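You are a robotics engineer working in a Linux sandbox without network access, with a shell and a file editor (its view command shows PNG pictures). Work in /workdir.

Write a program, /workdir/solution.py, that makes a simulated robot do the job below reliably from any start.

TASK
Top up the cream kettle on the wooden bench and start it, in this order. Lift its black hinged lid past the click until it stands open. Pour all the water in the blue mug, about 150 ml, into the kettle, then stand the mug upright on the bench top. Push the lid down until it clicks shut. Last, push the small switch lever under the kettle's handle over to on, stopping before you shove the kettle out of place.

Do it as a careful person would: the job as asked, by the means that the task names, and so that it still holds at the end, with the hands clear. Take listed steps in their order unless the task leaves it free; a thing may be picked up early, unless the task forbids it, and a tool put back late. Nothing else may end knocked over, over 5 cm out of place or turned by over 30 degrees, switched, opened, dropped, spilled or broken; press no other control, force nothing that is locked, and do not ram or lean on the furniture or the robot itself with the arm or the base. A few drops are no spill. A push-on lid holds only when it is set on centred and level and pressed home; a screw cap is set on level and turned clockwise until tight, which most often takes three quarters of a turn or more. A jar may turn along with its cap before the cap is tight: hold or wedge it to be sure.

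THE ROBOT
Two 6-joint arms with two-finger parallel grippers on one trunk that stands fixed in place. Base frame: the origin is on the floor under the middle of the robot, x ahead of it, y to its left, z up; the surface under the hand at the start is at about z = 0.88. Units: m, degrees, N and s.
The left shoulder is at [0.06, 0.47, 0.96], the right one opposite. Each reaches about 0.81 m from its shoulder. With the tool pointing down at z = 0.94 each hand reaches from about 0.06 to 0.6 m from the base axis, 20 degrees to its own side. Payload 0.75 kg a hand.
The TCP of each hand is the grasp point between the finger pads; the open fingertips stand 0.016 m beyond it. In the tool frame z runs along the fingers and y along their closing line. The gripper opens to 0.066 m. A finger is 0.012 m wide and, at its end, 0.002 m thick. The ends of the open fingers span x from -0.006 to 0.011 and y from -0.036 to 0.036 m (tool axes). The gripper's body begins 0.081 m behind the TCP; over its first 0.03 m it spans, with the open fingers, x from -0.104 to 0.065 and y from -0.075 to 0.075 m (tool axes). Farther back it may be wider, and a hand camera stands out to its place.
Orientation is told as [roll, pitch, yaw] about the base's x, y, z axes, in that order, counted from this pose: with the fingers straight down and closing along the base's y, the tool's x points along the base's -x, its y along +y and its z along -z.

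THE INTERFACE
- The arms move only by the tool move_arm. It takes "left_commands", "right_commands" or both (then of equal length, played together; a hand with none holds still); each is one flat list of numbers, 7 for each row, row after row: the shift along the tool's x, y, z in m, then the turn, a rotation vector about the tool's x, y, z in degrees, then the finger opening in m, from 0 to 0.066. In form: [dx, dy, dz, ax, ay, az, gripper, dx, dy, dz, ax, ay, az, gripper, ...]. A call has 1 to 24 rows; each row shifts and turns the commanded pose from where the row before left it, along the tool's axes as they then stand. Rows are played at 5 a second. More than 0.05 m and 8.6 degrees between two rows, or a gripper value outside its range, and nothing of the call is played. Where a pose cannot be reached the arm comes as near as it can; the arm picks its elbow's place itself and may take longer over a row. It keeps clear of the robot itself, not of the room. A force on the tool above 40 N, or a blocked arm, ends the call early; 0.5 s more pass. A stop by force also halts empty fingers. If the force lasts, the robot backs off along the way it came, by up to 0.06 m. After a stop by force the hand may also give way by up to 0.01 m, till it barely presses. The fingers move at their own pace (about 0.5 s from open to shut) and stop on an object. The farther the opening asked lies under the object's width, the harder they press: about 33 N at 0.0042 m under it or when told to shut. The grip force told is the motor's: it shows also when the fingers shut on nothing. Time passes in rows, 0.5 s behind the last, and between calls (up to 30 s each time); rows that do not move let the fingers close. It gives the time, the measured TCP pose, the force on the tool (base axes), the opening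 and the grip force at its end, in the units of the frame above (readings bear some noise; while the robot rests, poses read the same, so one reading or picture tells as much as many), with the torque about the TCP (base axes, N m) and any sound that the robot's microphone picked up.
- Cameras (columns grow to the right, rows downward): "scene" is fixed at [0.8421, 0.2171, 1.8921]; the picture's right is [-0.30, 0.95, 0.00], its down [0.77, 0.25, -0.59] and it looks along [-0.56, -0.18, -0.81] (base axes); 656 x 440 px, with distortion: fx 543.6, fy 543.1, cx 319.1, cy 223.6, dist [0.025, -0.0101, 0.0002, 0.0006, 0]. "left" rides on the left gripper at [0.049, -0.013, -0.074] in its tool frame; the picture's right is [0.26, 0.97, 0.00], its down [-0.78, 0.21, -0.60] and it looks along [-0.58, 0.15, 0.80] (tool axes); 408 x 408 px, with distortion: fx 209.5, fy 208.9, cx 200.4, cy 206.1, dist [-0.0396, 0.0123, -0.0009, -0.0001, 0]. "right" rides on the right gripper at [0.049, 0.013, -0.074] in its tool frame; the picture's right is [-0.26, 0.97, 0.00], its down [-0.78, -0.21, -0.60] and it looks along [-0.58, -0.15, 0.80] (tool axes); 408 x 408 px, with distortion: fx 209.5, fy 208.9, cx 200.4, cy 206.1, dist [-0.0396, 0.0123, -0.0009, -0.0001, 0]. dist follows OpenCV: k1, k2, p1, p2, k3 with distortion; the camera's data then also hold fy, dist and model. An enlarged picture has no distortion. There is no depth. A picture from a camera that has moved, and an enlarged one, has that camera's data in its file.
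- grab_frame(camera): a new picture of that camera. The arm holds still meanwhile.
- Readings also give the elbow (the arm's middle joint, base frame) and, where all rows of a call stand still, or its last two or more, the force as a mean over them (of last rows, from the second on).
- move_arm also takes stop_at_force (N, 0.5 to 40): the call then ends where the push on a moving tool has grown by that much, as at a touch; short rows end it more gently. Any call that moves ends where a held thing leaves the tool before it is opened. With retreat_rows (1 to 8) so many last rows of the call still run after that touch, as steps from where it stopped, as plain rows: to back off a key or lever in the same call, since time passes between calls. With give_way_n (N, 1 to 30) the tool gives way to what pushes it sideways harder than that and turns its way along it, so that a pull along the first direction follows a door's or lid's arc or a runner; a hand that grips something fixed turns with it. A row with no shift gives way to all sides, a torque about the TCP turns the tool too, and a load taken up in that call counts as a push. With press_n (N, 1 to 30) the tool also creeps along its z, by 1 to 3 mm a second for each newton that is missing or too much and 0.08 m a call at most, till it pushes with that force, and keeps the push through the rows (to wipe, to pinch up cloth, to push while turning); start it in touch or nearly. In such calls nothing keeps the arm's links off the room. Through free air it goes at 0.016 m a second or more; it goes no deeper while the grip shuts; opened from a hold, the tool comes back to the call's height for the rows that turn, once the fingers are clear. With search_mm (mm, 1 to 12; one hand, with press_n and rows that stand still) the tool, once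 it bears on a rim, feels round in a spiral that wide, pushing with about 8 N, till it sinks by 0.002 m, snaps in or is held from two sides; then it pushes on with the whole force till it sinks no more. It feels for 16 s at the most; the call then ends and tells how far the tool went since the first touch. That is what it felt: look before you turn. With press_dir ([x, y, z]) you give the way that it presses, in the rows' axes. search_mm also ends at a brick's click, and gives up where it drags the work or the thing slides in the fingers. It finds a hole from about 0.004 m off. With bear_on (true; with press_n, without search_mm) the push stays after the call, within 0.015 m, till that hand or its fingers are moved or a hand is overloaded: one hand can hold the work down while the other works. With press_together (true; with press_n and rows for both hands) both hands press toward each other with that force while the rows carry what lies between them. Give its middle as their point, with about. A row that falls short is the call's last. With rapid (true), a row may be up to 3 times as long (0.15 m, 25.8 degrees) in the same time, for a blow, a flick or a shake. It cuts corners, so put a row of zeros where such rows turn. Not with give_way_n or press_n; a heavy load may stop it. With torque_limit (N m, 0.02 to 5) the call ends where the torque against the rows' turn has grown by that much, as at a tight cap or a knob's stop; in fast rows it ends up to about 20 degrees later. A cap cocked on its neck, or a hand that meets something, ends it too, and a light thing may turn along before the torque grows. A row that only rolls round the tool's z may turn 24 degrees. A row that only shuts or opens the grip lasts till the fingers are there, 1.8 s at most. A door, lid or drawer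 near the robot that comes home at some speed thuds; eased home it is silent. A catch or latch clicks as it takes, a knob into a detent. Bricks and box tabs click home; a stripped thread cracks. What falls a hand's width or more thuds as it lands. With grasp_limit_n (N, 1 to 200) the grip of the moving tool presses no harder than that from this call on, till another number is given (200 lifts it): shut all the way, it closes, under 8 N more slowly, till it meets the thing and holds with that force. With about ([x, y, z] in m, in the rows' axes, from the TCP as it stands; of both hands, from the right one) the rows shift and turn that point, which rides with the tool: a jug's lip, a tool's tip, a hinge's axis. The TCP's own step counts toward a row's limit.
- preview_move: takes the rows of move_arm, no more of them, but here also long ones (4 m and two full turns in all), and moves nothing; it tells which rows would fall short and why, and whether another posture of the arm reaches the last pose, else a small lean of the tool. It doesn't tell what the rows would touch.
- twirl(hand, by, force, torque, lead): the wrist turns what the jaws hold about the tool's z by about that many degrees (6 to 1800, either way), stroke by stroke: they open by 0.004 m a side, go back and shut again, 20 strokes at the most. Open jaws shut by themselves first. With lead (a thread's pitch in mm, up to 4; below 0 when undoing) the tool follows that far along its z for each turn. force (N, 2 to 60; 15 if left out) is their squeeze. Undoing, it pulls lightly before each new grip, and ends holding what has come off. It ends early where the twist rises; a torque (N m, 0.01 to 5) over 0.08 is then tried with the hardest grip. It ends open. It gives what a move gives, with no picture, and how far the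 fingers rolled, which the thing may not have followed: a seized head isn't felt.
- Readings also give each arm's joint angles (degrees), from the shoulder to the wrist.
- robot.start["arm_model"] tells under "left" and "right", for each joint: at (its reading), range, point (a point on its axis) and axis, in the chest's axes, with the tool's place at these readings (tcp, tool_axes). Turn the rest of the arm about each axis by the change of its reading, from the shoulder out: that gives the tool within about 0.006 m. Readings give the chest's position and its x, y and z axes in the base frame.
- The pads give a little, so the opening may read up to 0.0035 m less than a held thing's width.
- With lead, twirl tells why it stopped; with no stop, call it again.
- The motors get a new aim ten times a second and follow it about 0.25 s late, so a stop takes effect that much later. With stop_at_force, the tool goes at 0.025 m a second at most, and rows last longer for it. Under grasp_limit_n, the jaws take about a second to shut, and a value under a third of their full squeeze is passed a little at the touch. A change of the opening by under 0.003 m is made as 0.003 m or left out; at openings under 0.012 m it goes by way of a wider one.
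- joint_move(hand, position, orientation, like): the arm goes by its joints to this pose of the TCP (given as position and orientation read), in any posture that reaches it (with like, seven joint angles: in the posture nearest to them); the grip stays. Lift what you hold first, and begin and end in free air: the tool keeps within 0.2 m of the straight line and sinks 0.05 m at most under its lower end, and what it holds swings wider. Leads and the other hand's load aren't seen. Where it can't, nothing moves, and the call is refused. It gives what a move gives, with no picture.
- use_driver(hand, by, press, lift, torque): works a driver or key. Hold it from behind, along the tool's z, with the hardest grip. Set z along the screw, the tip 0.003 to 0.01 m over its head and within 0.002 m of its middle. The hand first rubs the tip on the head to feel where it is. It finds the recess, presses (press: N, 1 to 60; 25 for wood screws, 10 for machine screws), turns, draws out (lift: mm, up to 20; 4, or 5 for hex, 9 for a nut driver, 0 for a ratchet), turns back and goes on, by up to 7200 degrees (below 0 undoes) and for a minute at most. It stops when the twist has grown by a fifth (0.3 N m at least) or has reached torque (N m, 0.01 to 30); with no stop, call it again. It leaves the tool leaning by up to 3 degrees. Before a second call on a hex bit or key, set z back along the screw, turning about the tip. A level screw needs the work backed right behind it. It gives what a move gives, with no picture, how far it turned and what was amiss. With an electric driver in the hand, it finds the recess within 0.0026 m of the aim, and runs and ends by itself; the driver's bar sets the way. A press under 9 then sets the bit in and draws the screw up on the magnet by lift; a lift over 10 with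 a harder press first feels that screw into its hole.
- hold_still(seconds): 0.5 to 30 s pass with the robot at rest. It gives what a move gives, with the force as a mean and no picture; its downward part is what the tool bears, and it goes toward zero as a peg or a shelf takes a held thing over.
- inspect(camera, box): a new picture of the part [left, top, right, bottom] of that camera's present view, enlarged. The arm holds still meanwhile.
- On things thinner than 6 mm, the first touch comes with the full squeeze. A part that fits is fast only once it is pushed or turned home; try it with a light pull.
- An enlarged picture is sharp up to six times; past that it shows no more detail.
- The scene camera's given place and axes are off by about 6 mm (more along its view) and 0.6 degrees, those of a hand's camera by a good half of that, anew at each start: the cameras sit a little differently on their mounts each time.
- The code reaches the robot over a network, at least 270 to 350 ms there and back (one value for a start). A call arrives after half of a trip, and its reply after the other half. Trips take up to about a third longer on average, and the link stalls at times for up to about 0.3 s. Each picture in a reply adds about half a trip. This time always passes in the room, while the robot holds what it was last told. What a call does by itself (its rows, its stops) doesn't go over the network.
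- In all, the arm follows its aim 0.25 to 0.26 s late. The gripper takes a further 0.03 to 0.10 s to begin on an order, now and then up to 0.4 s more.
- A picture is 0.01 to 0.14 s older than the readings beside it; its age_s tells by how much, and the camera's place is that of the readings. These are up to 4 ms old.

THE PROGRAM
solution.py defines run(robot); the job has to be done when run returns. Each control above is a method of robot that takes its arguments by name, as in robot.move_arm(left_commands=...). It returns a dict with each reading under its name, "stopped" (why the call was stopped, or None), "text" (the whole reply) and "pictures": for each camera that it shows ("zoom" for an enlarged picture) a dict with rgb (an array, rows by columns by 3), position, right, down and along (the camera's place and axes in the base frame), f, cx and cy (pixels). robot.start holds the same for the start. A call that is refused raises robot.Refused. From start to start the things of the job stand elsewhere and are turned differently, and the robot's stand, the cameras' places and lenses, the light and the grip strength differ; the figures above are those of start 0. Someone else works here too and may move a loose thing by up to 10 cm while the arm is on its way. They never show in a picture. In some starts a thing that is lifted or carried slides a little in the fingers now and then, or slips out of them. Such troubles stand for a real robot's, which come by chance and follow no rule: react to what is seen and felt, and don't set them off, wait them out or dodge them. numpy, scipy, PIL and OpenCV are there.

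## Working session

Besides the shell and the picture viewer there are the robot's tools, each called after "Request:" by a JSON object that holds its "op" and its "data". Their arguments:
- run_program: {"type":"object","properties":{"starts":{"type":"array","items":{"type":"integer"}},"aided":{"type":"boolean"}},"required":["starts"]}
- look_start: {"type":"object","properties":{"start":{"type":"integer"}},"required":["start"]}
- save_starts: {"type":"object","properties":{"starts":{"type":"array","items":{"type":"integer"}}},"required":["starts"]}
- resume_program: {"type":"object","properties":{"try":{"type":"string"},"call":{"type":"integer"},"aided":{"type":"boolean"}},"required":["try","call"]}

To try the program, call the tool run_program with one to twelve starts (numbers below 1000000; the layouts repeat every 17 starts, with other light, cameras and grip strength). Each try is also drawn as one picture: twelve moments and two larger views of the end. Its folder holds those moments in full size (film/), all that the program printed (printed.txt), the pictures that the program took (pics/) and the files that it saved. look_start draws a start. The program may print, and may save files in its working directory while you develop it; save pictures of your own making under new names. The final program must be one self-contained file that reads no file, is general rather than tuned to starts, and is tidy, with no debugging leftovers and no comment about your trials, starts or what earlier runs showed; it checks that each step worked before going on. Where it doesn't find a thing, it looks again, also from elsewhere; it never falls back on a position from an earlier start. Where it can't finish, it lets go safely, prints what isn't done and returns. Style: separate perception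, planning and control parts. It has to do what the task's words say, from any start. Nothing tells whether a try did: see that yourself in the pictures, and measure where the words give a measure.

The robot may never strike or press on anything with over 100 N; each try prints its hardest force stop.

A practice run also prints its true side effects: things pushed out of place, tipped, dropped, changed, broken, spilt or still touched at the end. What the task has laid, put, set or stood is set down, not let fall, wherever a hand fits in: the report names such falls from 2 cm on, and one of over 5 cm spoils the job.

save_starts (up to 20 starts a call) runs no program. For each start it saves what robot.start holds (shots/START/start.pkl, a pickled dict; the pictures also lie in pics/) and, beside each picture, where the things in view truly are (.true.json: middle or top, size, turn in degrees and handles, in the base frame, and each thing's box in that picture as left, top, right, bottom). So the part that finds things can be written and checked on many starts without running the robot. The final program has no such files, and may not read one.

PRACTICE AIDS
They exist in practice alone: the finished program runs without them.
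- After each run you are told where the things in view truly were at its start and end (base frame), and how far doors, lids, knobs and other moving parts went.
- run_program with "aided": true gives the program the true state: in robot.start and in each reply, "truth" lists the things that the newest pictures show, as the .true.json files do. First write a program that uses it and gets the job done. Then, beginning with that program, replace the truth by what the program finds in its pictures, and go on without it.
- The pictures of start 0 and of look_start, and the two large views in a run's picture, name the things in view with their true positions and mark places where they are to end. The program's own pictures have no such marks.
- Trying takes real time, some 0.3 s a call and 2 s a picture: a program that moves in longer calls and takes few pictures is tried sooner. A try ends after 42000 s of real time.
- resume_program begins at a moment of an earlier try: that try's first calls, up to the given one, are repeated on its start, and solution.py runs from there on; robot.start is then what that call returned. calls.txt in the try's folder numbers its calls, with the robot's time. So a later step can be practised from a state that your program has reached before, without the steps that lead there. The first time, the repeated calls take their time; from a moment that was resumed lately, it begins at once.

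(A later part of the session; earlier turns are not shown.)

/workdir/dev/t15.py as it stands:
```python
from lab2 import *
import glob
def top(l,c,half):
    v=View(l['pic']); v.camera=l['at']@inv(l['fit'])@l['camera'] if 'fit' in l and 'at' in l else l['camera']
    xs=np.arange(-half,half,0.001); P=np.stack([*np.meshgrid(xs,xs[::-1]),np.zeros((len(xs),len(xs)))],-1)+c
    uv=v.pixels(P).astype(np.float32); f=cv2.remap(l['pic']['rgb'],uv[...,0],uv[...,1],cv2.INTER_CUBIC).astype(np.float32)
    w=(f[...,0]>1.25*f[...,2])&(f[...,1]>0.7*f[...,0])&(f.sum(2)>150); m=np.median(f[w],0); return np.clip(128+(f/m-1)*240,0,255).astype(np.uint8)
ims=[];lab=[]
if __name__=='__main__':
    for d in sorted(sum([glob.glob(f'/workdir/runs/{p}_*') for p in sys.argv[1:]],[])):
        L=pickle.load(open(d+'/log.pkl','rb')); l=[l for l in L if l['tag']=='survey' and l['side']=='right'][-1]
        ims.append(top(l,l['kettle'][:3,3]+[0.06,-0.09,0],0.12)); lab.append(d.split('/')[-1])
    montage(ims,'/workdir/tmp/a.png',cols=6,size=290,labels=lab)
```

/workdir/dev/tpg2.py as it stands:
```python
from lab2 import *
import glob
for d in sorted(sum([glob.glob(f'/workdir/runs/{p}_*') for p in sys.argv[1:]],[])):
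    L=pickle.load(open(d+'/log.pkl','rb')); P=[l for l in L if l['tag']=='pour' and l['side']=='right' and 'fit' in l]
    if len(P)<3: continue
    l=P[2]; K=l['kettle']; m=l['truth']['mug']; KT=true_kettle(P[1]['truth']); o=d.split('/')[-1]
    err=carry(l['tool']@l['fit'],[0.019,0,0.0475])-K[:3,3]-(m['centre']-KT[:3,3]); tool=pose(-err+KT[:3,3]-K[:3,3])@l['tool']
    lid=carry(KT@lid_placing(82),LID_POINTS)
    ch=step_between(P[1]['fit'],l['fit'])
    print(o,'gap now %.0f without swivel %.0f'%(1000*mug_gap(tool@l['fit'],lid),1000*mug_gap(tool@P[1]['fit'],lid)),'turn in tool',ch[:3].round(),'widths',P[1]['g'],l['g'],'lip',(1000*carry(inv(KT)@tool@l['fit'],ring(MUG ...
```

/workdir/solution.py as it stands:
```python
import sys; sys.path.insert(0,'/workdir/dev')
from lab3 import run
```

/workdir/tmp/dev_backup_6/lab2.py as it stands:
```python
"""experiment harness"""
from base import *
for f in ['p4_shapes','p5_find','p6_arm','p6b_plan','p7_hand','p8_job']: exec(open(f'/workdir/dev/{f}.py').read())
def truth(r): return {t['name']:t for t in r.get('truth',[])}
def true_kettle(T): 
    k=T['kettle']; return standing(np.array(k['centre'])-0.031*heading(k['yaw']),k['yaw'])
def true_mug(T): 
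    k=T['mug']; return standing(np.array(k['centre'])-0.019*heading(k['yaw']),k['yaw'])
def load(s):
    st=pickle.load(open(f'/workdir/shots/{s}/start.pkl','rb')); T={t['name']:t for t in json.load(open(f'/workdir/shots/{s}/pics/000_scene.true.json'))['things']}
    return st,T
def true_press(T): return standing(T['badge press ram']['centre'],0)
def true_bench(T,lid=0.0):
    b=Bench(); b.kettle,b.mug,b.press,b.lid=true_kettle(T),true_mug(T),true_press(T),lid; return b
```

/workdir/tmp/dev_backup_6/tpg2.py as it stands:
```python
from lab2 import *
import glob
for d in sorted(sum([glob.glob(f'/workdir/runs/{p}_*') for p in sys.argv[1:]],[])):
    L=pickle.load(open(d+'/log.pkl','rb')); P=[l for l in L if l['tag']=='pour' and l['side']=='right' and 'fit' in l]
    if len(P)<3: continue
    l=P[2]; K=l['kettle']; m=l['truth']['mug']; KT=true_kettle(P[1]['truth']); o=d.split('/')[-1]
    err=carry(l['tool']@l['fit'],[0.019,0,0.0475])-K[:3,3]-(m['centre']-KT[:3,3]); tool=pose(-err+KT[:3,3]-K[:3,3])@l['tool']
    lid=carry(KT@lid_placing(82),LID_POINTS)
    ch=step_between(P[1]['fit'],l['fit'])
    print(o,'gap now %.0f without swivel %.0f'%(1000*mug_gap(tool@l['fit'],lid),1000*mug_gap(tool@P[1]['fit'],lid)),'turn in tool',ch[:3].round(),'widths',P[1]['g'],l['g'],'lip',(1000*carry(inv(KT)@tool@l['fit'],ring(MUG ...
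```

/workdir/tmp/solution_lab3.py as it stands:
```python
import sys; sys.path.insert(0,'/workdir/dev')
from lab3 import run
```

Request:
{"op": "run_program", "data": {"starts": [207,205,231,248,214,212], "aided": true}}

```text
start 207: the program ran to its end; ended at 151 s after 79 calls; force stops 0; side effects: none; picture: runs/039_start207/film.png
truly, at the start (base frame, m): kettle lid middle [0.449, -0.056, 1.095], turned to -0.0 degrees (shut 0.0, open 82.0); mug middle [0.298, -0.232, 0.927], turned -158.0 degrees; kettle middle [0.45, -0.028, 0.994], turned 90.0 degrees; merchandise bench top [0.615, -0.4, 0.88], turned -90.0 degrees; kettle switch middle [0.547, -0.004, 0.918], turned to -0.0 degrees (shut 0.0, open 14.0); heat press heat knob middle [0.4, 0.427, 0.932], turned to 0.0 degrees (shut 0.0, open 270.0); badge press ram middle [0.565, -0.35, 1.027], slid to -0.0 (shut 0.0, open 0.078); badge blank middle [0.35, -0.639, 0.882], turned -90.0 degrees; heat press lid middle [0.579, 0.65, 1.217], turned to 55.0 degrees (shut -1.0, open 55.0); badge blank middle [0.44, -0.639, 0.882], turned -90.0 degrees; badge press lever middle [0.621, -0.35, 1.255], turned to -0.0 degrees (shut 0.0, open 60.0); badge blank middle [0.53, -0.639, 0.882], turned -90.0 degrees
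truly, at the end (base frame, m): kettle lid middle [0.453, -0.005, 1.152], turned to 81.9 degrees (shut 0.0, open 82.0); mug middle [0.299, -0.233, 0.927], turned -157.0 degrees; kettle middle [0.452, -0.027, 0.994], turned 88.0 degrees; merchandise bench top [0.615, -0.4, 0.88], turned -90.0 degrees; kettle switch middle [0.55, -0.007, 0.918], turned to 0.0 degrees (shut 0.0, open 14.0); badge press ram middle [0.565, -0.35, 1.027], slid to -0.0 (shut 0.0, open 0.078); badge press lever middle [0.621, -0.35, 1.255], turned to -0.0 degrees (shut 0.0, open 60.0); kettle base middle [0.45, -0.059, 0.891], turned 90.0 degrees
truly, parts that move: kettle lid turns from 0 (shut) to 82 (open) degrees: -0 at the start, -0 to 82 on the way, 81.9 at the end; kettle switch turns from 0 (shut) to 14 (open) degrees: -0 at the start, -0 to -0 on the way, 0 at the end; heat press heat knob turns from 0 (shut) to 270 (open) degrees: 0 at the start, 0 to 0 on the way, 0 at the end; badge press ram slides from 0 (shut) to 78 (open) mm: -0 at the start, -0 to -0 on the way, -0 at the end; heat press lid turns from -1 (shut) to 55 (open) degrees: 55 at the start, 55 to 55 on the way, 55 at the end; badge press lever turns from 0 (shut) to 60 (open) degrees: -0 at the start, -0 to -0 on the way, -0 at the end; heat press power switch turns from -12 (shut) to 12 (open) degrees: -12 at the start, -12 to -12 on the way, -12 at the end
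Done.

start 205: the program ran to its end; ended at 130 s after 77 calls; force stops 0; side effects: none; picture: runs/039_start205/film.png
truly, at the start (base frame, m): kettle lid middle [0.399, -0.095, 1.095], turned to -0.0 degrees (shut 0.0, open 82.0); mug middle [0.366, -0.346, 0.927], turned -22.0 degrees; kettle middle [0.4, -0.067, 0.994], turned 90.0 degrees; merchandise bench top [0.565, -0.4, 0.88], turned -90.0 degrees; kettle switch middle [0.497, -0.043, 0.918], turned to -0.0 degrees (shut 0.0, open 14.0); heat press heat knob middle [0.35, 0.427, 0.932], turned to 0.0 degrees (shut 0.0, open 270.0); heat press power switch middle [0.356, 0.377, 0.934], turned to -12.0 degrees (shut -12.0, open 12.0); badge press ram middle [0.515, -0.35, 1.027], slid to -0.0 (shut 0.0, open 0.078); heat press lid middle [0.529, 0.65, 1.217], turned to 55.0 degrees (shut -1.0, open 55.0); badge press lever middle [0.571, -0.35, 1.255], turned to -0.0 degrees (shut 0.0, open 60.0); badge blank middle [0.3, -0.678, 0.882], turned -90.0 degrees; badge blank middle [0.39, -0.678, 0.882], turned -90.0 degrees; badge blank middle [0.48, -0.678, 0.882], turned -90.0 degrees
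truly, at the end (base frame, m): kettle lid middle [0.402, -0.045, 1.152], turned to 81.9 degrees (shut 0.0, open 82.0); mug middle [0.366, -0.341, 0.927], turned -22.0 degrees; kettle middle [0.401, -0.067, 0.994], turned 88.0 degrees; merchandise bench top [0.565, -0.4, 0.88], turned -90.0 degrees; kettle switch middle [0.499, -0.046, 0.918], turned to 0.0 degrees (shut 0.0, open 14.0); badge press ram middle [0.515, -0.35, 1.027], slid to -0.0 (shut 0.0, open 0.078); badge press lever middle [0.571, -0.35, 1.255], turned to -0.0 degrees (shut 0.0, open 60.0); kettle base middle [0.4, -0.098, 0.891], turned 90.0 degrees
truly, parts that move: kettle lid turns from 0 (shut) to 82 (open) degrees: -0 at the start, -0 to 82 on the way, 81.9 at the end; kettle switch turns from 0 (shut) to 14 (open) degrees: -0 at the start, -0 to -0 on the way, 0 at the end; heat press heat knob turns from 0 (shut) to 270 (open) degrees: 0 at the start, 0 to 0 on the way, 0 at the end; heat press power switch turns from -12 (shut) to 12 (open) degrees: -12 at the start, -12 to -12 on the way, -12 at the end; badge press ram slides from 0 (shut) to 78 (open) mm: -0 at the start, -0 to -0 on the way, -0 at the end; heat press lid turns from -1 (shut) to 55 (open) degrees: 55 at the start, 55 to 55 on the way, 55 at the end; badge press lever turns from 0 (shut) to 60 (open) degrees: -0 at the start, -0 to -0 on the way, -0 at the end
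Done.

start 231: the program ran to its end; ended at 141 s after 77 calls; force stops 0; side effects: none; picture: runs/039_start231/film.png
truly, at the start (base frame, m): kettle lid middle [0.449, -0.019, 1.095], turned to -0.0 degrees (shut 0.0, open 82.0); mug middle [0.378, -0.323, 0.927], turned 154.0 degrees; kettle middle [0.45, 0.009, 0.994], turned 90.0 degrees; merchandise bench top [0.615, -0.4, 0.88], turned -90.0 degrees; kettle switch middle [0.547, 0.033, 0.918], turned to -0.0 degrees (shut 0.0, open 14.0); heat press heat knob middle [0.4, 0.427, 0.932], turned to 0.0 degrees (shut 0.0, open 270.0); badge blank middle [0.35, -0.602, 0.882], turned -90.0 degrees; badge press ram middle [0.565, -0.35, 1.027], slid to -0.0 (shut 0.0, open 0.078); heat press lid middle [0.579, 0.65, 1.217], turned to 55.0 degrees (shut -1.0, open 55.0); badge blank middle [0.44, -0.602, 0.882], turned -90.0 degrees; badge press lever middle [0.621, -0.35, 1.255], turned to -0.0 degrees (shut 0.0, open 60.0); badge blank middle [0.53, -0.602, 0.882], turned -90.0 degrees
truly, at the end (base frame, m): kettle lid middle [0.452, 0.03, 1.152], turned to 81.9 degrees (shut 0.0, open 82.0); mug middle [0.377, -0.323, 0.927], turned 154.0 degrees; kettle middle [0.452, 0.008, 0.994], turned 88.0 degrees; kettle switch middle [0.549, 0.028, 0.918], turned to 0.0 degrees (shut 0.0, open 14.0); heat press power switch middle [0.406, 0.377, 0.934], turned to -12.0 degrees (shut -12.0, open 12.0); kettle base middle [0.45, -0.022, 0.891], turned 90.0 degrees; badge press ram middle [0.565, -0.35, 1.027], slid to -0.0 (shut 0.0, open 0.078); badge press lever middle [0.621, -0.35, 1.255], turned to -0.0 degrees (shut 0.0, open 60.0); heat press heat knob middle [0.4, 0.427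, 0.932], turned to 0.0 degrees (shut 0.0, open 270.0)
truly, parts that move: kettle lid turns from 0 (shut) to 82 (open) degrees: -0 at the start, -0 to 82 on the way, 81.9 at the end; kettle switch turns from 0 (shut) to 14 (open) degrees: -0 at the start, -0 to -0 on the way, 0 at the end; heat press heat knob turns from 0 (shut) to 270 (open) degrees: 0 at the start, 0 to 0 on the way, 0 at the end; badge press ram slides from 0 (shut) to 78 (open) mm: -0 at the start, -0 to -0 on the way, -0 at the end; heat press lid turns from -1 (shut) to 55 (open) degrees: 55 at the start, 55 to 55 on the way, 55 at the end; badge press lever turns from 0 (shut) to 60 (open) degrees: -0 at the start, -0 to -0 on the way, -0 at the end; heat press power switch turns from -12 (shut) to 12 (open) degrees: -12 at the start, -12 to -12 on the way, -12 at the end
Done.

start 248: the program ran to its end; ended at 132 s after 74 calls; force stops 0; side effects: none; picture: runs/039_start248/film.png
truly, at the start (base frame, m): kettle lid middle [0.449, -0.019, 1.095], turned to -0.0 degrees (shut 0.0, open 82.0); mug middle [0.378, -0.323, 0.927], turned 154.0 degrees; kettle middle [0.45, 0.009, 0.994], turned 90.0 degrees; merchandise bench top [0.615, -0.4, 0.88], turned -90.0 degrees; kettle switch middle [0.547, 0.033, 0.918], turned to -0.0 degrees (shut 0.0, open 14.0); heat press heat knob middle [0.4, 0.427, 0.932], turned to 0.0 degrees (shut 0.0, open 270.0); heat press power switch middle [0.406, 0.377, 0.934], turned to -12.0 degrees (shut -12.0, open 12.0); badge blank middle [0.35, -0.602, 0.882], turned -90.0 degrees; badge press ram middle [0.565, -0.35, 1.027], slid to -0.0 (shut 0.0, open 0.078); heat press lid middle [0.579, 0.65, 1.217], turned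 to 55.0 degrees (shut -1.0, open 55.0); badge blank middle [0.44, -0.602, 0.882], turned -90.0 degrees; badge press lever middle [0.621, -0.35, 1.255], turned to -0.0 degrees (shut 0.0, open 60.0); badge blank middle [0.53, -0.602, 0.882], turned -90.0 degrees
truly, at the end (base frame, m): kettle lid middle [0.454, 0.031, 1.152], turned to 81.9 degrees (shut 0.0, open 82.0); mug middle [0.379, -0.321, 0.927], turned 151.0 degrees; kettle middle [0.453, 0.009, 0.994], turned 87.0 degrees; merchandise bench top [0.615, -0.4, 0.88], turned -90.0 degrees; kettle switch middle [0.551, 0.028, 0.918], turned to 0.0 degrees (shut 0.0, open 14.0); kettle base middle [0.45, -0.022, 0.891], turned 90.0 degrees; badge press ram middle [0.565, -0.35, 1.027], slid to -0.0 (shut 0.0, open 0.078); heat press power switch middle [0.406, 0.377, 0.934], turned to -12.0 degrees (shut -12.0, open 12.0); badge press lever middle [0.621, -0.35, 1.255], turned to -0.0 degrees (shut 0.0, open 60.0); heat press heat knob middle [0.4, 0.427, 0.932], turned to 0.0 degrees (shut 0.0, open 270.0)
truly, parts that move: kettle lid turns from 0 (shut) to 82 (open) degrees: -0 at the start, -0 to 82 on the way, 81.9 at the end; kettle switch turns from 0 (shut) to 14 (open) degrees: -0 at the start, -0 to -0 on the way, 0 at the end; heat press heat knob turns from 0 (shut) to 270 (open) degrees: 0 at the start, 0 to 0 on the way, 0 at the end; heat press power switch turns from -12 (shut) to 12 (open) degrees: -12 at the start, -12 to -12 on the way, -12 at the end; badge press ram slides from 0 (shut) to 78 (open) mm: -0 at the start, -0 to -0 on the way, -0 at the end; heat press lid turns from -1 (shut) to 55 (open) degrees: 55 at the start, 55 to 55 on the way, 55 at the end; badge press lever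 turns from 0 (shut) to 60 (open) degrees: -0 at the start, -0 to -0 on the way, -0 at the end
Done.

start 214: the program ran to its end; ended at 138 s after 74 calls; force stops 0; side effects: none; picture: runs/039_start214/film.png
truly, at the start (base frame, m): kettle lid middle [0.449, -0.019, 1.095], turned to -0.0 degrees (shut 0.0, open 82.0); mug middle [0.378, -0.323, 0.927], turned 154.0 degrees; kettle middle [0.45, 0.009, 0.994], turned 90.0 degrees; merchandise bench top [0.615, -0.4, 0.88], turned -90.0 degrees; kettle switch middle [0.547, 0.033, 0.918], turned to -0.0 degrees (shut 0.0, open 14.0); heat press heat knob middle [0.4, 0.427, 0.932], turned to 0.0 degrees (shut 0.0, open 270.0); badge blank middle [0.35, -0.602, 0.882], turned -90.0 degrees; badge press ram middle [0.565, -0.35, 1.027], slid to -0.0 (shut 0.0, open 0.078); heat press lid middle [0.579, 0.65, 1.217], turned to 55.0 degrees (shut -1.0, open 55.0); badge blank middle [0.44, -0.602, 0.882], turned -90.0 degrees; badge press lever middle [0.621, -0.35, 1.255], turned to -0.0 degrees (shut 0.0, open 60.0); badge blank middle [0.53, -0.602, 0.882], turned -90.0 degrees
truly, at the end (base frame, m): kettle lid middle [0.454, 0.031, 1.152], turned to 81.9 degrees (shut 0.0, open 82.0); mug middle [0.378, -0.322, 0.927], turned 156.0 degrees; kettle middle [0.453, 0.009, 0.994], turned 88.0 degrees; merchandise bench top [0.615, -0.4, 0.88], turned -90.0 degrees; kettle switch middle [0.551, 0.029, 0.918], turned to 0.0 degrees (shut 0.0, open 14.0); badge press ram middle [0.565, -0.35, 1.027], slid to -0.0 (shut 0.0, open 0.078); heat press power switch middle [0.406, 0.377, 0.934], turned to -12.0 degrees (shut -12.0, open 12.0); kettle base middle [0.45, -0.022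, 0.891], turned 90.0 degrees; badge press lever middle [0.621, -0.35, 1.255], turned to -0.0 degrees (shut 0.0, open 60.0)
truly, parts that move: kettle lid turns from 0 (shut) to 82 (open) degrees: -0 at the start, -0 to 82 on the way, 81.9 at the end; kettle switch turns from 0 (shut) to 14 (open) degrees: -0 at the start, -0 to -0 on the way, 0 at the end; heat press heat knob turns from 0 (shut) to 270 (open) degrees: 0 at the start, 0 to 0 on the way, 0 at the end; badge press ram slides from 0 (shut) to 78 (open) mm: -0 at the start, -0 to -0 on the way, -0 at the end; heat press lid turns from -1 (shut) to 55 (open) degrees: 55 at the start, 55 to 55 on the way, 55 at the end; badge press lever turns from 0 (shut) to 60 (open) degrees: -0 at the start, -0 to -0 on the way, -0 at the end; heat press power switch turns from -12 (shut) to 12 (open) degrees: -12 at the start, -12 to -12 on the way, -12 at the end
Done.

start 212: the program ran to its end; ended at 133 s after 75 calls; force stops 0; side effects: none; picture: runs/039_start212/film.png
truly, at the start (base frame, m): kettle lid middle [0.391, 0.003, 1.095], turned to -0.0 degrees (shut 0.0, open 82.0); mug middle [0.411, -0.237, 0.927], turned 80.0 degrees; kettle middle [0.392, 0.031, 0.994], turned 90.0 degrees; merchandise bench top [0.615, -0.45, 0.88], turned -90.0 degrees; kettle switch middle [0.489, 0.055, 0.918], turned to -0.0 degrees (shut 0.0, open 14.0); badge blank middle [0.292, -0.58, 0.882], turned -90.0 degrees; badge press ram middle [0.565, -0.4, 1.027], slid to -0.0 (shut 0.0, open 0.078); badge blank middle [0.382, -0.58, 0.882], turned -90.0 degrees; heat press lid middle [0.579, 0.6, 1.217], turned to 55.0 degrees (shut -1.0, open 55.0); badge press lever middle [0.621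, -0.4, 1.255], turned to -0.0 degrees (shut 0.0, open 60.0); badge blank middle [0.472, -0.58, 0.882], turned -90.0 degrees
truly, at the end (base frame, m): kettle lid middle [0.392, 0.052, 1.152], turned to 81.8 degrees (shut 0.0, open 82.0); mug middle [0.408, -0.241, 0.927], turned 81.0 degrees; kettle middle [0.392, 0.031, 0.994], turned 89.0 degrees; merchandise bench top [0.615, -0.45, 0.88], turned -90.0 degrees; kettle switch middle [0.489, 0.053, 0.918], turned to 0.0 degrees (shut 0.0, open 14.0); kettle base middle [0.392, 0.0, 0.891], turned 90.0 degrees; badge press ram middle [0.565, -0.4, 1.027], slid to -0.0 (shut 0.0, open 0.078)
truly, parts that move: kettle lid turns from 0 (shut) to 82 (open) degrees: -0 at the start, -0 to 82 on the way, 81.8 at the end; kettle switch turns from 0 (shut) to 14 (open) degrees: -0 at the start, -0 to -0 on the way, 0 at the end; badge press ram slides from 0 (shut) to 78 (open) mm: -0 at the start, -0 to -0 on the way, -0 at the end; heat press lid turns from -1 (shut) to 55 (open) degrees: 55 at the start, 55 to 55 on the way, 55 at the end; badge press lever turns from 0 (shut) to 60 (open) degrees: -0 at the start, -0 to -0 on the way, -0 at the end; heat press power switch turns from -12 (shut) to 12 (open) degrees: -12 at the start, -12 to -12 on the way, -12 at the end; heat press heat knob turns from 0 (shut) to 270 (open) degrees: 0 at the start, 0 to 0 on the way, 0 at the end
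Done.
```

```bash
cd /workdir; cp tmp/solution_lab3.py solution.py; python3 dev/tpg2.py 039; sed -i '/025_start43/d; s/cols=8,size=220/cols=6,size=290/' dev/t15.py; python3 dev/t15.py 039
```

```text
039_start205 gap now 24 without swivel 23 turn in tool [ 0. -3. -0.] widths 0.0046 0.0042 lip [-20. -23. 280.]
039_start207 gap now 27 without swivel 28 turn in tool [-0. -1.  1.] widths 0.0044 0.0044 lip [-16.  -6. 257.]
039_start212 gap now 28 without swivel 25 turn in tool [-2.  1.  1.] widths 0.0062 0.0062 lip [-26.  -2. 253.]
039_start214 gap now 21 without swivel 22 turn in tool [ 0. -0.  1.] widths 0.0064 0.0062 lip [-11.  -4. 262.]
039_start231 gap now 16 without swivel 18 turn in tool [-1. -3.  1.] widths 0.0051 0.0047 lip [ -9.  -6. 266.]
039_start248 gap now 21 without swivel 23 turn in tool [ 1. -5.  1.] widths 0.0048 0.0036 lip [-12. -10. 263.]
```

View /workdir/tmp/a.png

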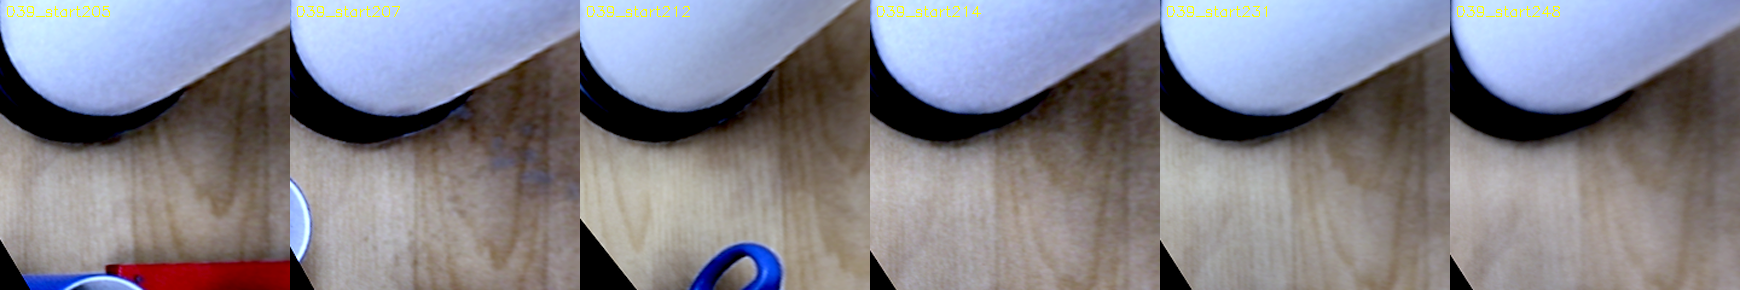

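```bash
cd /workdir; ls dev; wc -l dev/p*.py; cat dev/p0_head.py dev/p1_geometry.py dev/p3_edges.py
```

```text
__pycache__
base.py
bundle.py
cal.py
ex.py
exp_drip.py
exp_pour.py
faults.py
fing0.py
fing1.py
fric.py
fric2.py
fric3.py
fric4.py
kfit.py
kfit2.py
kfit3.py
kin.py
krect.py
lab.py
lab2.py
lab3.py
mfit.py
mont.py
mont2.py
ov0.py
p0_head.py
p1_geometry.py
p3_edges.py
p4_shapes.py
p5_find.py
p6_arm.py
p6b_plan.py
p7_hand.py
p8_job.py
showims.py
summ.py
t10.py
t11.py
t12.py
t13.py
t14.py
t15.py
t2.py
t3.py
t4.py
t5.py
t6.py
t7.py
t8.py
t9.py
tcal.py
tfind.py
tknob.py
tlid.py
tmount.py
tmount2.py
tmount3.py
tpg2.py
tplan.py
tplan2.py
tplan3.py
tpourgap.py
tpress.py
tpress2.py
tshift.py
tsw.py
tvis.py
tyaw.py
   14 dev/p0_head.py
  103 dev/p1_geometry.py
  298 dev/p3_edges.py
  124 dev/p4_shapes.py
  120 dev/p5_find.py
  110 dev/p6_arm.py
  253 dev/p6b_plan.py
  174 dev/p7_hand.py
  396 dev/p8_job.py
 1592 total
import itertools
from contextlib import contextmanager, suppress
from functools import partial
from typing import NamedTuple

import cv2
import numpy as np
from numpy.linalg import inv
from scipy.linalg import block_diag
from scipy.ndimage import gaussian_filter1d, map_coordinates, maximum_filter
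from scipy.spatial import ConvexHull
from scipy.spatial.transform import Rotation

BENCH_Z = 0.88
# ---------------------------------------------------------------------------
# Geometry helpers. A pose is a 4 x 4 matrix; angles are in degrees.
# ---------------------------------------------------------------------------

X, Y, Z = np.eye(3)
TOOL_DOWN = np.diag([-1.0, 1.0, -1.0])


def unit(v):
    v = np.asarray(v, float)
    return v / np.maximum(np.linalg.norm(v, axis=-1, keepdims=True), 1e-12)


def turn(axis, angle):
    return Rotation.from_rotvec(unit(axis) * np.radians(angle)).as_matrix()


def turn_vector(rotation):
    return Rotation.from_matrix(rotation).as_rotvec(degrees=True)


def turn_by(vector):
    return Rotation.from_rotvec(vector, degrees=True).as_matrix()


def pose(place=(0.0, 0.0, 0.0), rotation=np.eye(3)):
    matrix = np.eye(4)
    matrix[:3, :3], matrix[:3, 3] = rotation, place
    return matrix


def swing(pivot, rotation):
    """The rigid motion that turns everything about a point."""
    return pose(pivot - rotation @ pivot, rotation)


def carry(motion, points):
    return np.asarray(points) @ motion[:3, :3].T + motion[:3, 3]


def heading(angle):
    return np.array([np.cos(np.radians(angle)), np.sin(np.radians(angle)), 0.0])


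def azimuth(vector):
    return np.degrees(np.arctan2(vector[1], vector[0]))


def wrap(angle):
    return (angle + 180.0) % 360.0 - 180.0


def aim(bearing, dip, roll=0.0):
    """Tool axes with the fingers pointing along a bearing, so far below level."""
    return turn(Z, bearing) @ turn(Y, dip - 90.0) @ TOOL_DOWN @ turn(Z, roll)


def step_between(first, second):
    """The turn and the shift, in base axes, that lead from one pose to another."""
    return np.r_[turn_vector(second[:3, :3] @ first[:3, :3].T), second[:3, 3] - first[:3, 3]]


def nudged(at, step):
    return pose(at[:3, 3] + step[3:], turn_by(step[:3]) @ at[:3, :3])


def blend(first, second, share):
    return nudged(first, share * step_between(first, second))


def apart(first, second):
    """Distance and angle between two poses."""
    step = step_between(first, second)
    return np.linalg.norm(step[3:]), np.linalg.norm(step[:3])


def tilt_of(at):
    return np.degrees(np.arccos(np.clip(at[2, 2], -1, 1)))


def standing(place, yaw):
    """Pose of a thing that stands upright on the bench."""
    return pose([place[0], place[1], BENCH_Z], turn(Z, yaw))


def placed(spot, point, rotation):
    """The pose with these axes that brings a spot of its own frame to a point."""
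    return pose(point - rotation @ spot, rotation)


def stepped(poses, length, angle):
    """A path through these poses in short steps, without the first pose."""
    path = []
    for start, end in zip(poses, poses[1:]):
        distance, turned = apart(start, end)
        count = int(max(1, np.ceil(distance / length), np.ceil(turned / angle)))
        path += [blend(start, end, share) for share in np.arange(1, count + 1) / count]
    return path


def rest_of(path, at):
    """A path from that pose on which is nearest to this one."""
    return path[np.argmin([np.hypot(*np.divide(apart(at, other), (0.003, 1.0))) for other in path]):]
# ---------------------------------------------------------------------------
# Perception: outlines of shapes, and fitting them to pictures.
# ---------------------------------------------------------------------------

DARK, CREAM, BLUE, WHITE = range(4)


class Outline(NamedTuple):
    """Points on a thing's edges, the ways along and out across each, and the colour inside."""
    points: np.ndarray
    along: np.ndarray
    outward: np.ndarray
    colour: np.ndarray

    def only(self, keep):
        return Outline(*(field[keep] for field in self))

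    def moved(self, motion):
        back = motion[:3, :3].T
        return Outline(carry(motion, self.points), self.along @ back, self.outward @ back, self.colour)


def joined(*outlines):
    return Outline(*(np.concatenate(fields) for fields in zip(*outlines)))


class Surface:
    """Pairs of neighbouring surface points; the silhouette runs between those that face apart."""

    def __init__(self, grids, colour):
        ends = [np.concatenate(grid, axis=-1) for grid in grids]
        self.first = np.concatenate([part.reshape(-1, 6) for g in ends for part in (g[:-1], g[:, :-1])])
        self.second = np.concatenate([part.reshape(-1, 6) for g in ends for part in (g[1:], g[:, 1:])])
        self.colour = colour

    def silhouette(self, eye):
        a, b = (((eye - end[:, :3]) * end[:, 3:]).sum(1) for end in (self.first, self.second))
        cross = a * b < 0
        share = (a[cross] / (a[cross] - b[cross]))[:, None]
        found = self.first[cross] + share * (self.second[cross] - self.first[cross])
        points, normals = found[:, :3], unit(found[:, 3:])
        return Outline(points, unit(np.cross(points - eye, normals)), normals,
                       np.full(len(points), self.colour))


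def turned_surface(profile, colour, around=72, step=0.006):
    """A solid of revolution from its (radius, height) corners, listed from the bottom up."""
    rows = []
    for start, end in zip(np.array(profile[:-1]), np.array(profile[1:])):
        along = unit(end - start)
        for share in np.linspace(0, 1, int(np.linalg.norm(end - start) / step) + 2):
            rows.append([*(start + share * (end - start)), along[1], -along[0]])
    radius, height, out, up = np.array(rows).T[:, :, None, None]
    spokes = np.array([heading(a) for a in np.linspace(0, 360, around + 1)])
    return Surface([(radius * spokes + height * Z, out * spokes + up * Z)], colour)


def spaced(path, step):
    """Points at even steps along a line of corners."""
    path = np.array(path, float)
    length = np.r_[0, np.cumsum(np.linalg.norm(np.diff(path, axis=0), axis=1))]
    at = np.linspace(0, length[-1], int(length[-1] / step) + 2)
    return np.stack([np.interp(at, length, column) for column in path.T], axis=1)


def tube_surface(path, radius, colour, step=0.005):
    """A round bar along a path that lies in the x-z plane."""
    line = spaced(path, step)
    side = np.cross(unit(np.gradient(line, axis=0)), Y)
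    angle = np.linspace(0, 2 * np.pi, 13)[None, :, None]
    normals = np.cos(angle) * side[:, None] + np.sin(angle) * Y
    return Surface([(line[:, None] + radius * normals, normals)], colour)


def hull_surface(corners, colour, step=0.003):
    """The convex solid with these corners."""
    hull = ConvexHull(corners)
    grids = []
    for face, neighbours in enumerate(hull.neighbors):
        for other in neighbours[neighbours > face]:
            normals = hull.equations[[face, other], :3]
            if normals[0] @ normals[1] < 0.9999:
                edge = np.intersect1d(hull.simplices[face], hull.simplices[other])
                line = spaced(hull.points[edge], step)
                line = (line[:-1] + line[1:]) / 2
                grids.append((np.stack([line, line], 1), np.broadcast_to(normals, (len(line), 2, 3))))
    return Surface(grids, colour)


def box_corners(low, high):
    return np.array(list(itertools.product(*zip(low, high))))


def box_points(low, high, step=0.015):
    axes = [np.linspace(a, b, int((b - a) / step) + 2) for a, b in zip(low, high)]
    return np.stack(np.meshgrid(*axes), axis=-1).reshape(-1, 3)


def ring(radius, height, colour, around=72):
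    """A level circle with the colour inside it."""
    out = np.array([heading(a) for a in np.arange(0, 360, 360 / around)])
    return Outline(radius * out + height * Z, np.cross(Z, out), out, np.full(around, colour))


def near_side(circle, eye):
    return (unit((eye - circle.points) * [1, 1, 0]) * circle.outward).sum(1) > 0.15


def seam(radius, height, colour, eye, around=72):
    """The near side of a circle round a turned body, with the colour below it."""
    circle = ring(radius, height, colour, around)
    return circle._replace(outward=np.tile(Z, (around, 1))).only(near_side(circle, eye))


def unhidden(outline, eye, profile, reach=0.26):
    """The part of an outline that a turned body with this profile does not hide."""
    steps = np.arange(0.004, reach, 0.004)[None, :, None]
    rays = outline.points[:, None] + steps * unit(eye - outline.points)[:, None]
    radius, height = np.array(profile).T
    body = np.interp(rays[..., 2], height, radius, left=0, right=0) - 0.0008
    return outline.only(~(np.hypot(rays[..., 0], rays[..., 1]) < body).any(1))


def shrunk(picture, times):
    """A smaller picture, in which the soft edges of near things are sharp."""
    return {**picture, "rgb": cv2.resize(picture["rgb"], None, fx=1 / times, fy=1 / times, interpolation=cv2.INTER_AREA),
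            "f": picture["f"] / times, "fy": picture.get("fy", picture["f"]) / times,
            "cx": (picture["cx"] + 0.5) / times - 0.5, "cy": (picture["cy"] + 0.5) / times - 0.5}


class View:
    """A picture, its lens, its camera's pose, and by how many degrees that may be off."""

    def __init__(self, picture, error=0.7):
        self.picture, self.error = picture, error
        self.camera = pose(picture["position"], Rotation.from_matrix(
            np.array([picture[axis] for axis in ("right", "down", "along")]).T).as_matrix())
        rgb = cv2.GaussianBlur(picture["rgb"].astype(np.float32), (0, 0), 0.9)
        total = rgb.sum(2) + 24.0
        self.light = np.log(total / np.percentile(total, 90))
        self.blue = (rgb[..., 2] - rgb[..., 0]) / total
        self.green = (rgb[..., 1] - rgb[..., 0]) / total
        self.height, self.width = total.shape
        self.free = np.zeros(total.shape, np.float32)
        self.free[3:-3, 3:-3] = 1.0

    @property
    def eye(self):
        return self.camera[:3, 3]

    def pixels(self, points):
        local = (np.asarray(points) - self.eye) @ self.camera[:3, :3]
        depth = np.maximum(local[..., 2], 0.005)
        x, y = np.clip(local[..., 0] / depth, -2, 2), np.clip(local[..., 1] / depth, -2, 2)
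        k1, k2, p1, p2, _ = self.picture.get("dist", np.zeros(5))
        r2 = x * x + y * y
        scale = 1 + k1 * r2 + k2 * r2 * r2
        u = x * scale + 2 * p1 * x * y + p2 * (r2 + 2 * x * x)
        v = y * scale + p1 * (r2 + 2 * y * y) + 2 * p2 * x * y
        focal = self.picture["f"]
        return np.stack([focal * u + self.picture["cx"],
                         self.picture.get("fy", focal) * v + self.picture["cy"]], axis=-1)

    def shows(self, points, margin=0):
        column, row = np.moveaxis(self.pixels(points), -1, 0)
        return (((np.asarray(points) - self.eye) @ self.camera[:3, 2] > 0.02) & (column > margin) & (row > margin)
                & (column < self.width - margin) & (row < self.height - margin))

    @staticmethod
    def sample(layer, pixels):
        flat = pixels.reshape(-1, 2)
        values = map_coordinates(layer, [flat[:, 1], flat[:, 0]], order=1, mode="nearest")
        return values.reshape(pixels.shape[:-1])

    def outside(self, corners, margin):
        """The pixels that lie more than a margin off a convex solid."""
        solid = np.zeros(self.free.shape, np.uint8)
        cv2.fillConvexPoly(solid, cv2.convexHull(np.round(self.pixels(corners)).astype(np.int32)), 1)
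        return cv2.dilate(solid, np.ones((2 * margin + 1,) * 2, np.uint8)) == 0

    def cover(self, corners, margin):
        """Leave out of all fits what a convex solid hides."""
        self.free *= self.outside(corners, margin)

    def trace(self, outline):
        """Each outline point's pixel, and the direction across the edge there."""
        here = self.pixels(outline.points)
        across = unit(self.pixels(outline.points + 2e-4 * outline.along) - here)[:, ::-1] * [1, -1]
        outward = self.pixels(outline.points + 2e-4 * outline.outward) - here
        return here, across * np.sign((across * outward).sum(1, keepdims=True))

    def contrast(self, pixels, across, colour, gap=1.3):
        """From 0 to 1: how much the picture looks like the expected edge at these pixels."""
        inner, outer = pixels - gap * across, pixels + gap * across
        light_in, blue_in = self.sample(self.light, inner), self.sample(self.blue, inner)
        lighter = self.sample(self.light, outer) - light_in
        bluer = self.sample(self.blue, outer) - blue_in
        dark = lighter / 0.5 * np.clip((-0.15 - light_in) / 0.4, 0, 1)
        cream = np.hypot(lighter / 0.4, bluer / 0.07) * np.clip((light_in + 1.1) / 0.4, 0, 1) - 0.1
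        blue = (lighter / 1.0 - bluer / 0.16) * np.clip((blue_in + 0.14) / 0.08, 0, 1)
        white = -lighter / 0.35 * np.clip((blue_in + 0.14) / 0.06, 0, 1) * np.clip((light_in + 0.9) / 0.4, 0, 1)
        strength = np.maximum(np.choose(colour, [dark, cream, blue, white]), 0)
        return strength / (0.6 + strength) * self.sample(self.free, pixels)

    def balance(self, outline, slack):
        """Above zero where more speaks for an outline, give or take some pixels, than against it."""
        here, across = self.trace(outline)
        offsets = np.linspace(-slack, slack, 3)[None, :, None]
        best = self.contrast(here[:, None] + offsets * across[:, None], across[:, None], outline.colour[:, None]).max(1)
        return (best - 0.25 * self.sample(self.free, here)).sum()


class Fit(NamedTuple):
    """A shape's pose, the share and number of its edge points that agree, and the pose's covariance."""
    pose: np.ndarray
    support: float
    count: int
    doubt: np.ndarray


def seen_outline(view, shape, at):
    return shape(carry(inv(at), view.eye)).moved(at)


def nearest_edges(view, outline, reach):
    """Offset in pixels to the likeliest edge across each outline point, and its contrast."""
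    here, across = view.trace(outline)
    offsets = np.arange(-reach - 1.0, reach + 1.01, 0.5)
    profile = view.contrast(here[:, None] + offsets[None, :, None] * across[:, None],
                            across[:, None], outline.colour[:, None])
    before, middle, after = profile[:, :-2], profile[:, 1:-1], profile[:, 2:]
    peaks = np.where((middle >= before) & (middle > after), middle, 0.0)
    best = (peaks * np.exp(-0.5 * (offsets[1:-1] / reach) ** 2)).argmax(1)
    rows = np.arange(len(best))
    low, top, high = before[rows, best], middle[rows, best], after[rows, best]
    fine = np.clip(0.25 * (high - low) / np.maximum(2 * top - low - high, 1e-6), -0.25, 0.25)
    return here, across, offsets[best + 1] + fine, peaks[rows, best] * view.sample(view.free, here)


def refine(view, shape, start, expected, pivot, spread, reaches=(9, 6, 4, 3, 2, 2)):
    """Move a shape onto the picture's edges; spread says how far from expected it may well be."""
    spread = np.array(spread, float)

    def motion(steps):
        return pose(steps[3:] * spread[3:]) @ swing(pivot, turn_by(steps[:3] * spread[:3]))

    offset = start @ inv(expected)
    steps = np.r_[turn_vector(offset[:3, :3]), carry(offset, pivot) - pivot] / spread
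    for reach in reaches:
        at = motion(steps) @ expected
        outline = seen_outline(view, shape, at)
        here, across, gap, strength = nearest_edges(view, outline, reach)
        points = carry(inv(motion(steps)), outline.points)
        slope = np.stack([((view.pixels(carry(motion(steps + 0.01 * one), points)) - here) * across).sum(1)
                          for one in np.eye(6)], axis=1) / 0.01
        change = np.zeros(6)
        for scale in (reach, reach / 2, reach / 3, reach / 3):
            weight = 0.25 * strength ** 2 / (1 + ((gap - slope @ change) / scale) ** 2) ** 2
            evidence = slope.T @ (weight[:, None] * slope)
            change = np.linalg.solve(evidence + np.eye(6), slope.T @ (weight * gap) - steps)
        steps = steps + change
    at = motion(steps) @ expected
    here, _, gap, strength = nearest_edges(view, seen_outline(view, shape, at), 2)
    agree = int(((strength > 0.2) & (np.abs(gap) < 1.5)).sum())
    return Fit(at, agree / max(view.sample(view.free, here).sum(), 1.0), agree,
               inv(evidence + 0.1 * np.eye(6)) * np.outer(spread, spread))


def shifted_guesses(view, shape, expected, radius, count):
    """Poses at which the shape, slid across the picture by up to radius pixels, matches best."""
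    outline = seen_outline(view, shape, expected)
    outline = outline.only(view.shows(outline.points, margin=-radius))
    if len(outline.points) < 10:
        return []
    outline = outline.only(slice(None, None, max(1, len(outline.points) // 160)))
    here, across = view.trace(outline)
    steps = np.arange(-radius, radius + 1, 3.0)
    shifts = np.stack(np.meshgrid(steps, steps), axis=-1)
    score = view.contrast(here + shifts[:, :, None], across, outline.colour, gap=3.0).sum(2)
    peaks = np.argwhere(score == maximum_filter(score, size=5))
    middle = outline.points.mean(0)
    sideways = np.linalg.svd((middle - view.eye)[None])[2][1:]
    slope = (view.pixels(middle + 1e-3 * sideways) - view.pixels(middle)) / 1e-3
    guesses = []
    for row, column in sorted(peaks, key=lambda peak: -score[tuple(peak)])[:count]:
        target = middle + np.linalg.solve(slope.T, shifts[row, column]) @ sideways
        bend = np.cross(unit(middle - view.eye), unit(target - view.eye))
        guesses.append(swing(view.eye, turn_by(np.degrees(bend))) @ expected)
    return guesses


def best_fit(view, shape, starts, expected, pivot, spread):
    return max((refine(view, shape, start, expected, pivot, spread) for start in starts), key=lambda fit: fit.count)


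def fit_shape(view, shape, expected, pivot, spread):
    """The best of several fits that begin round the expected pose."""
    return best_fit(view, shape, [expected, *shifted_guesses(view, shape, expected, 45, 3)], expected, pivot, spread)
```

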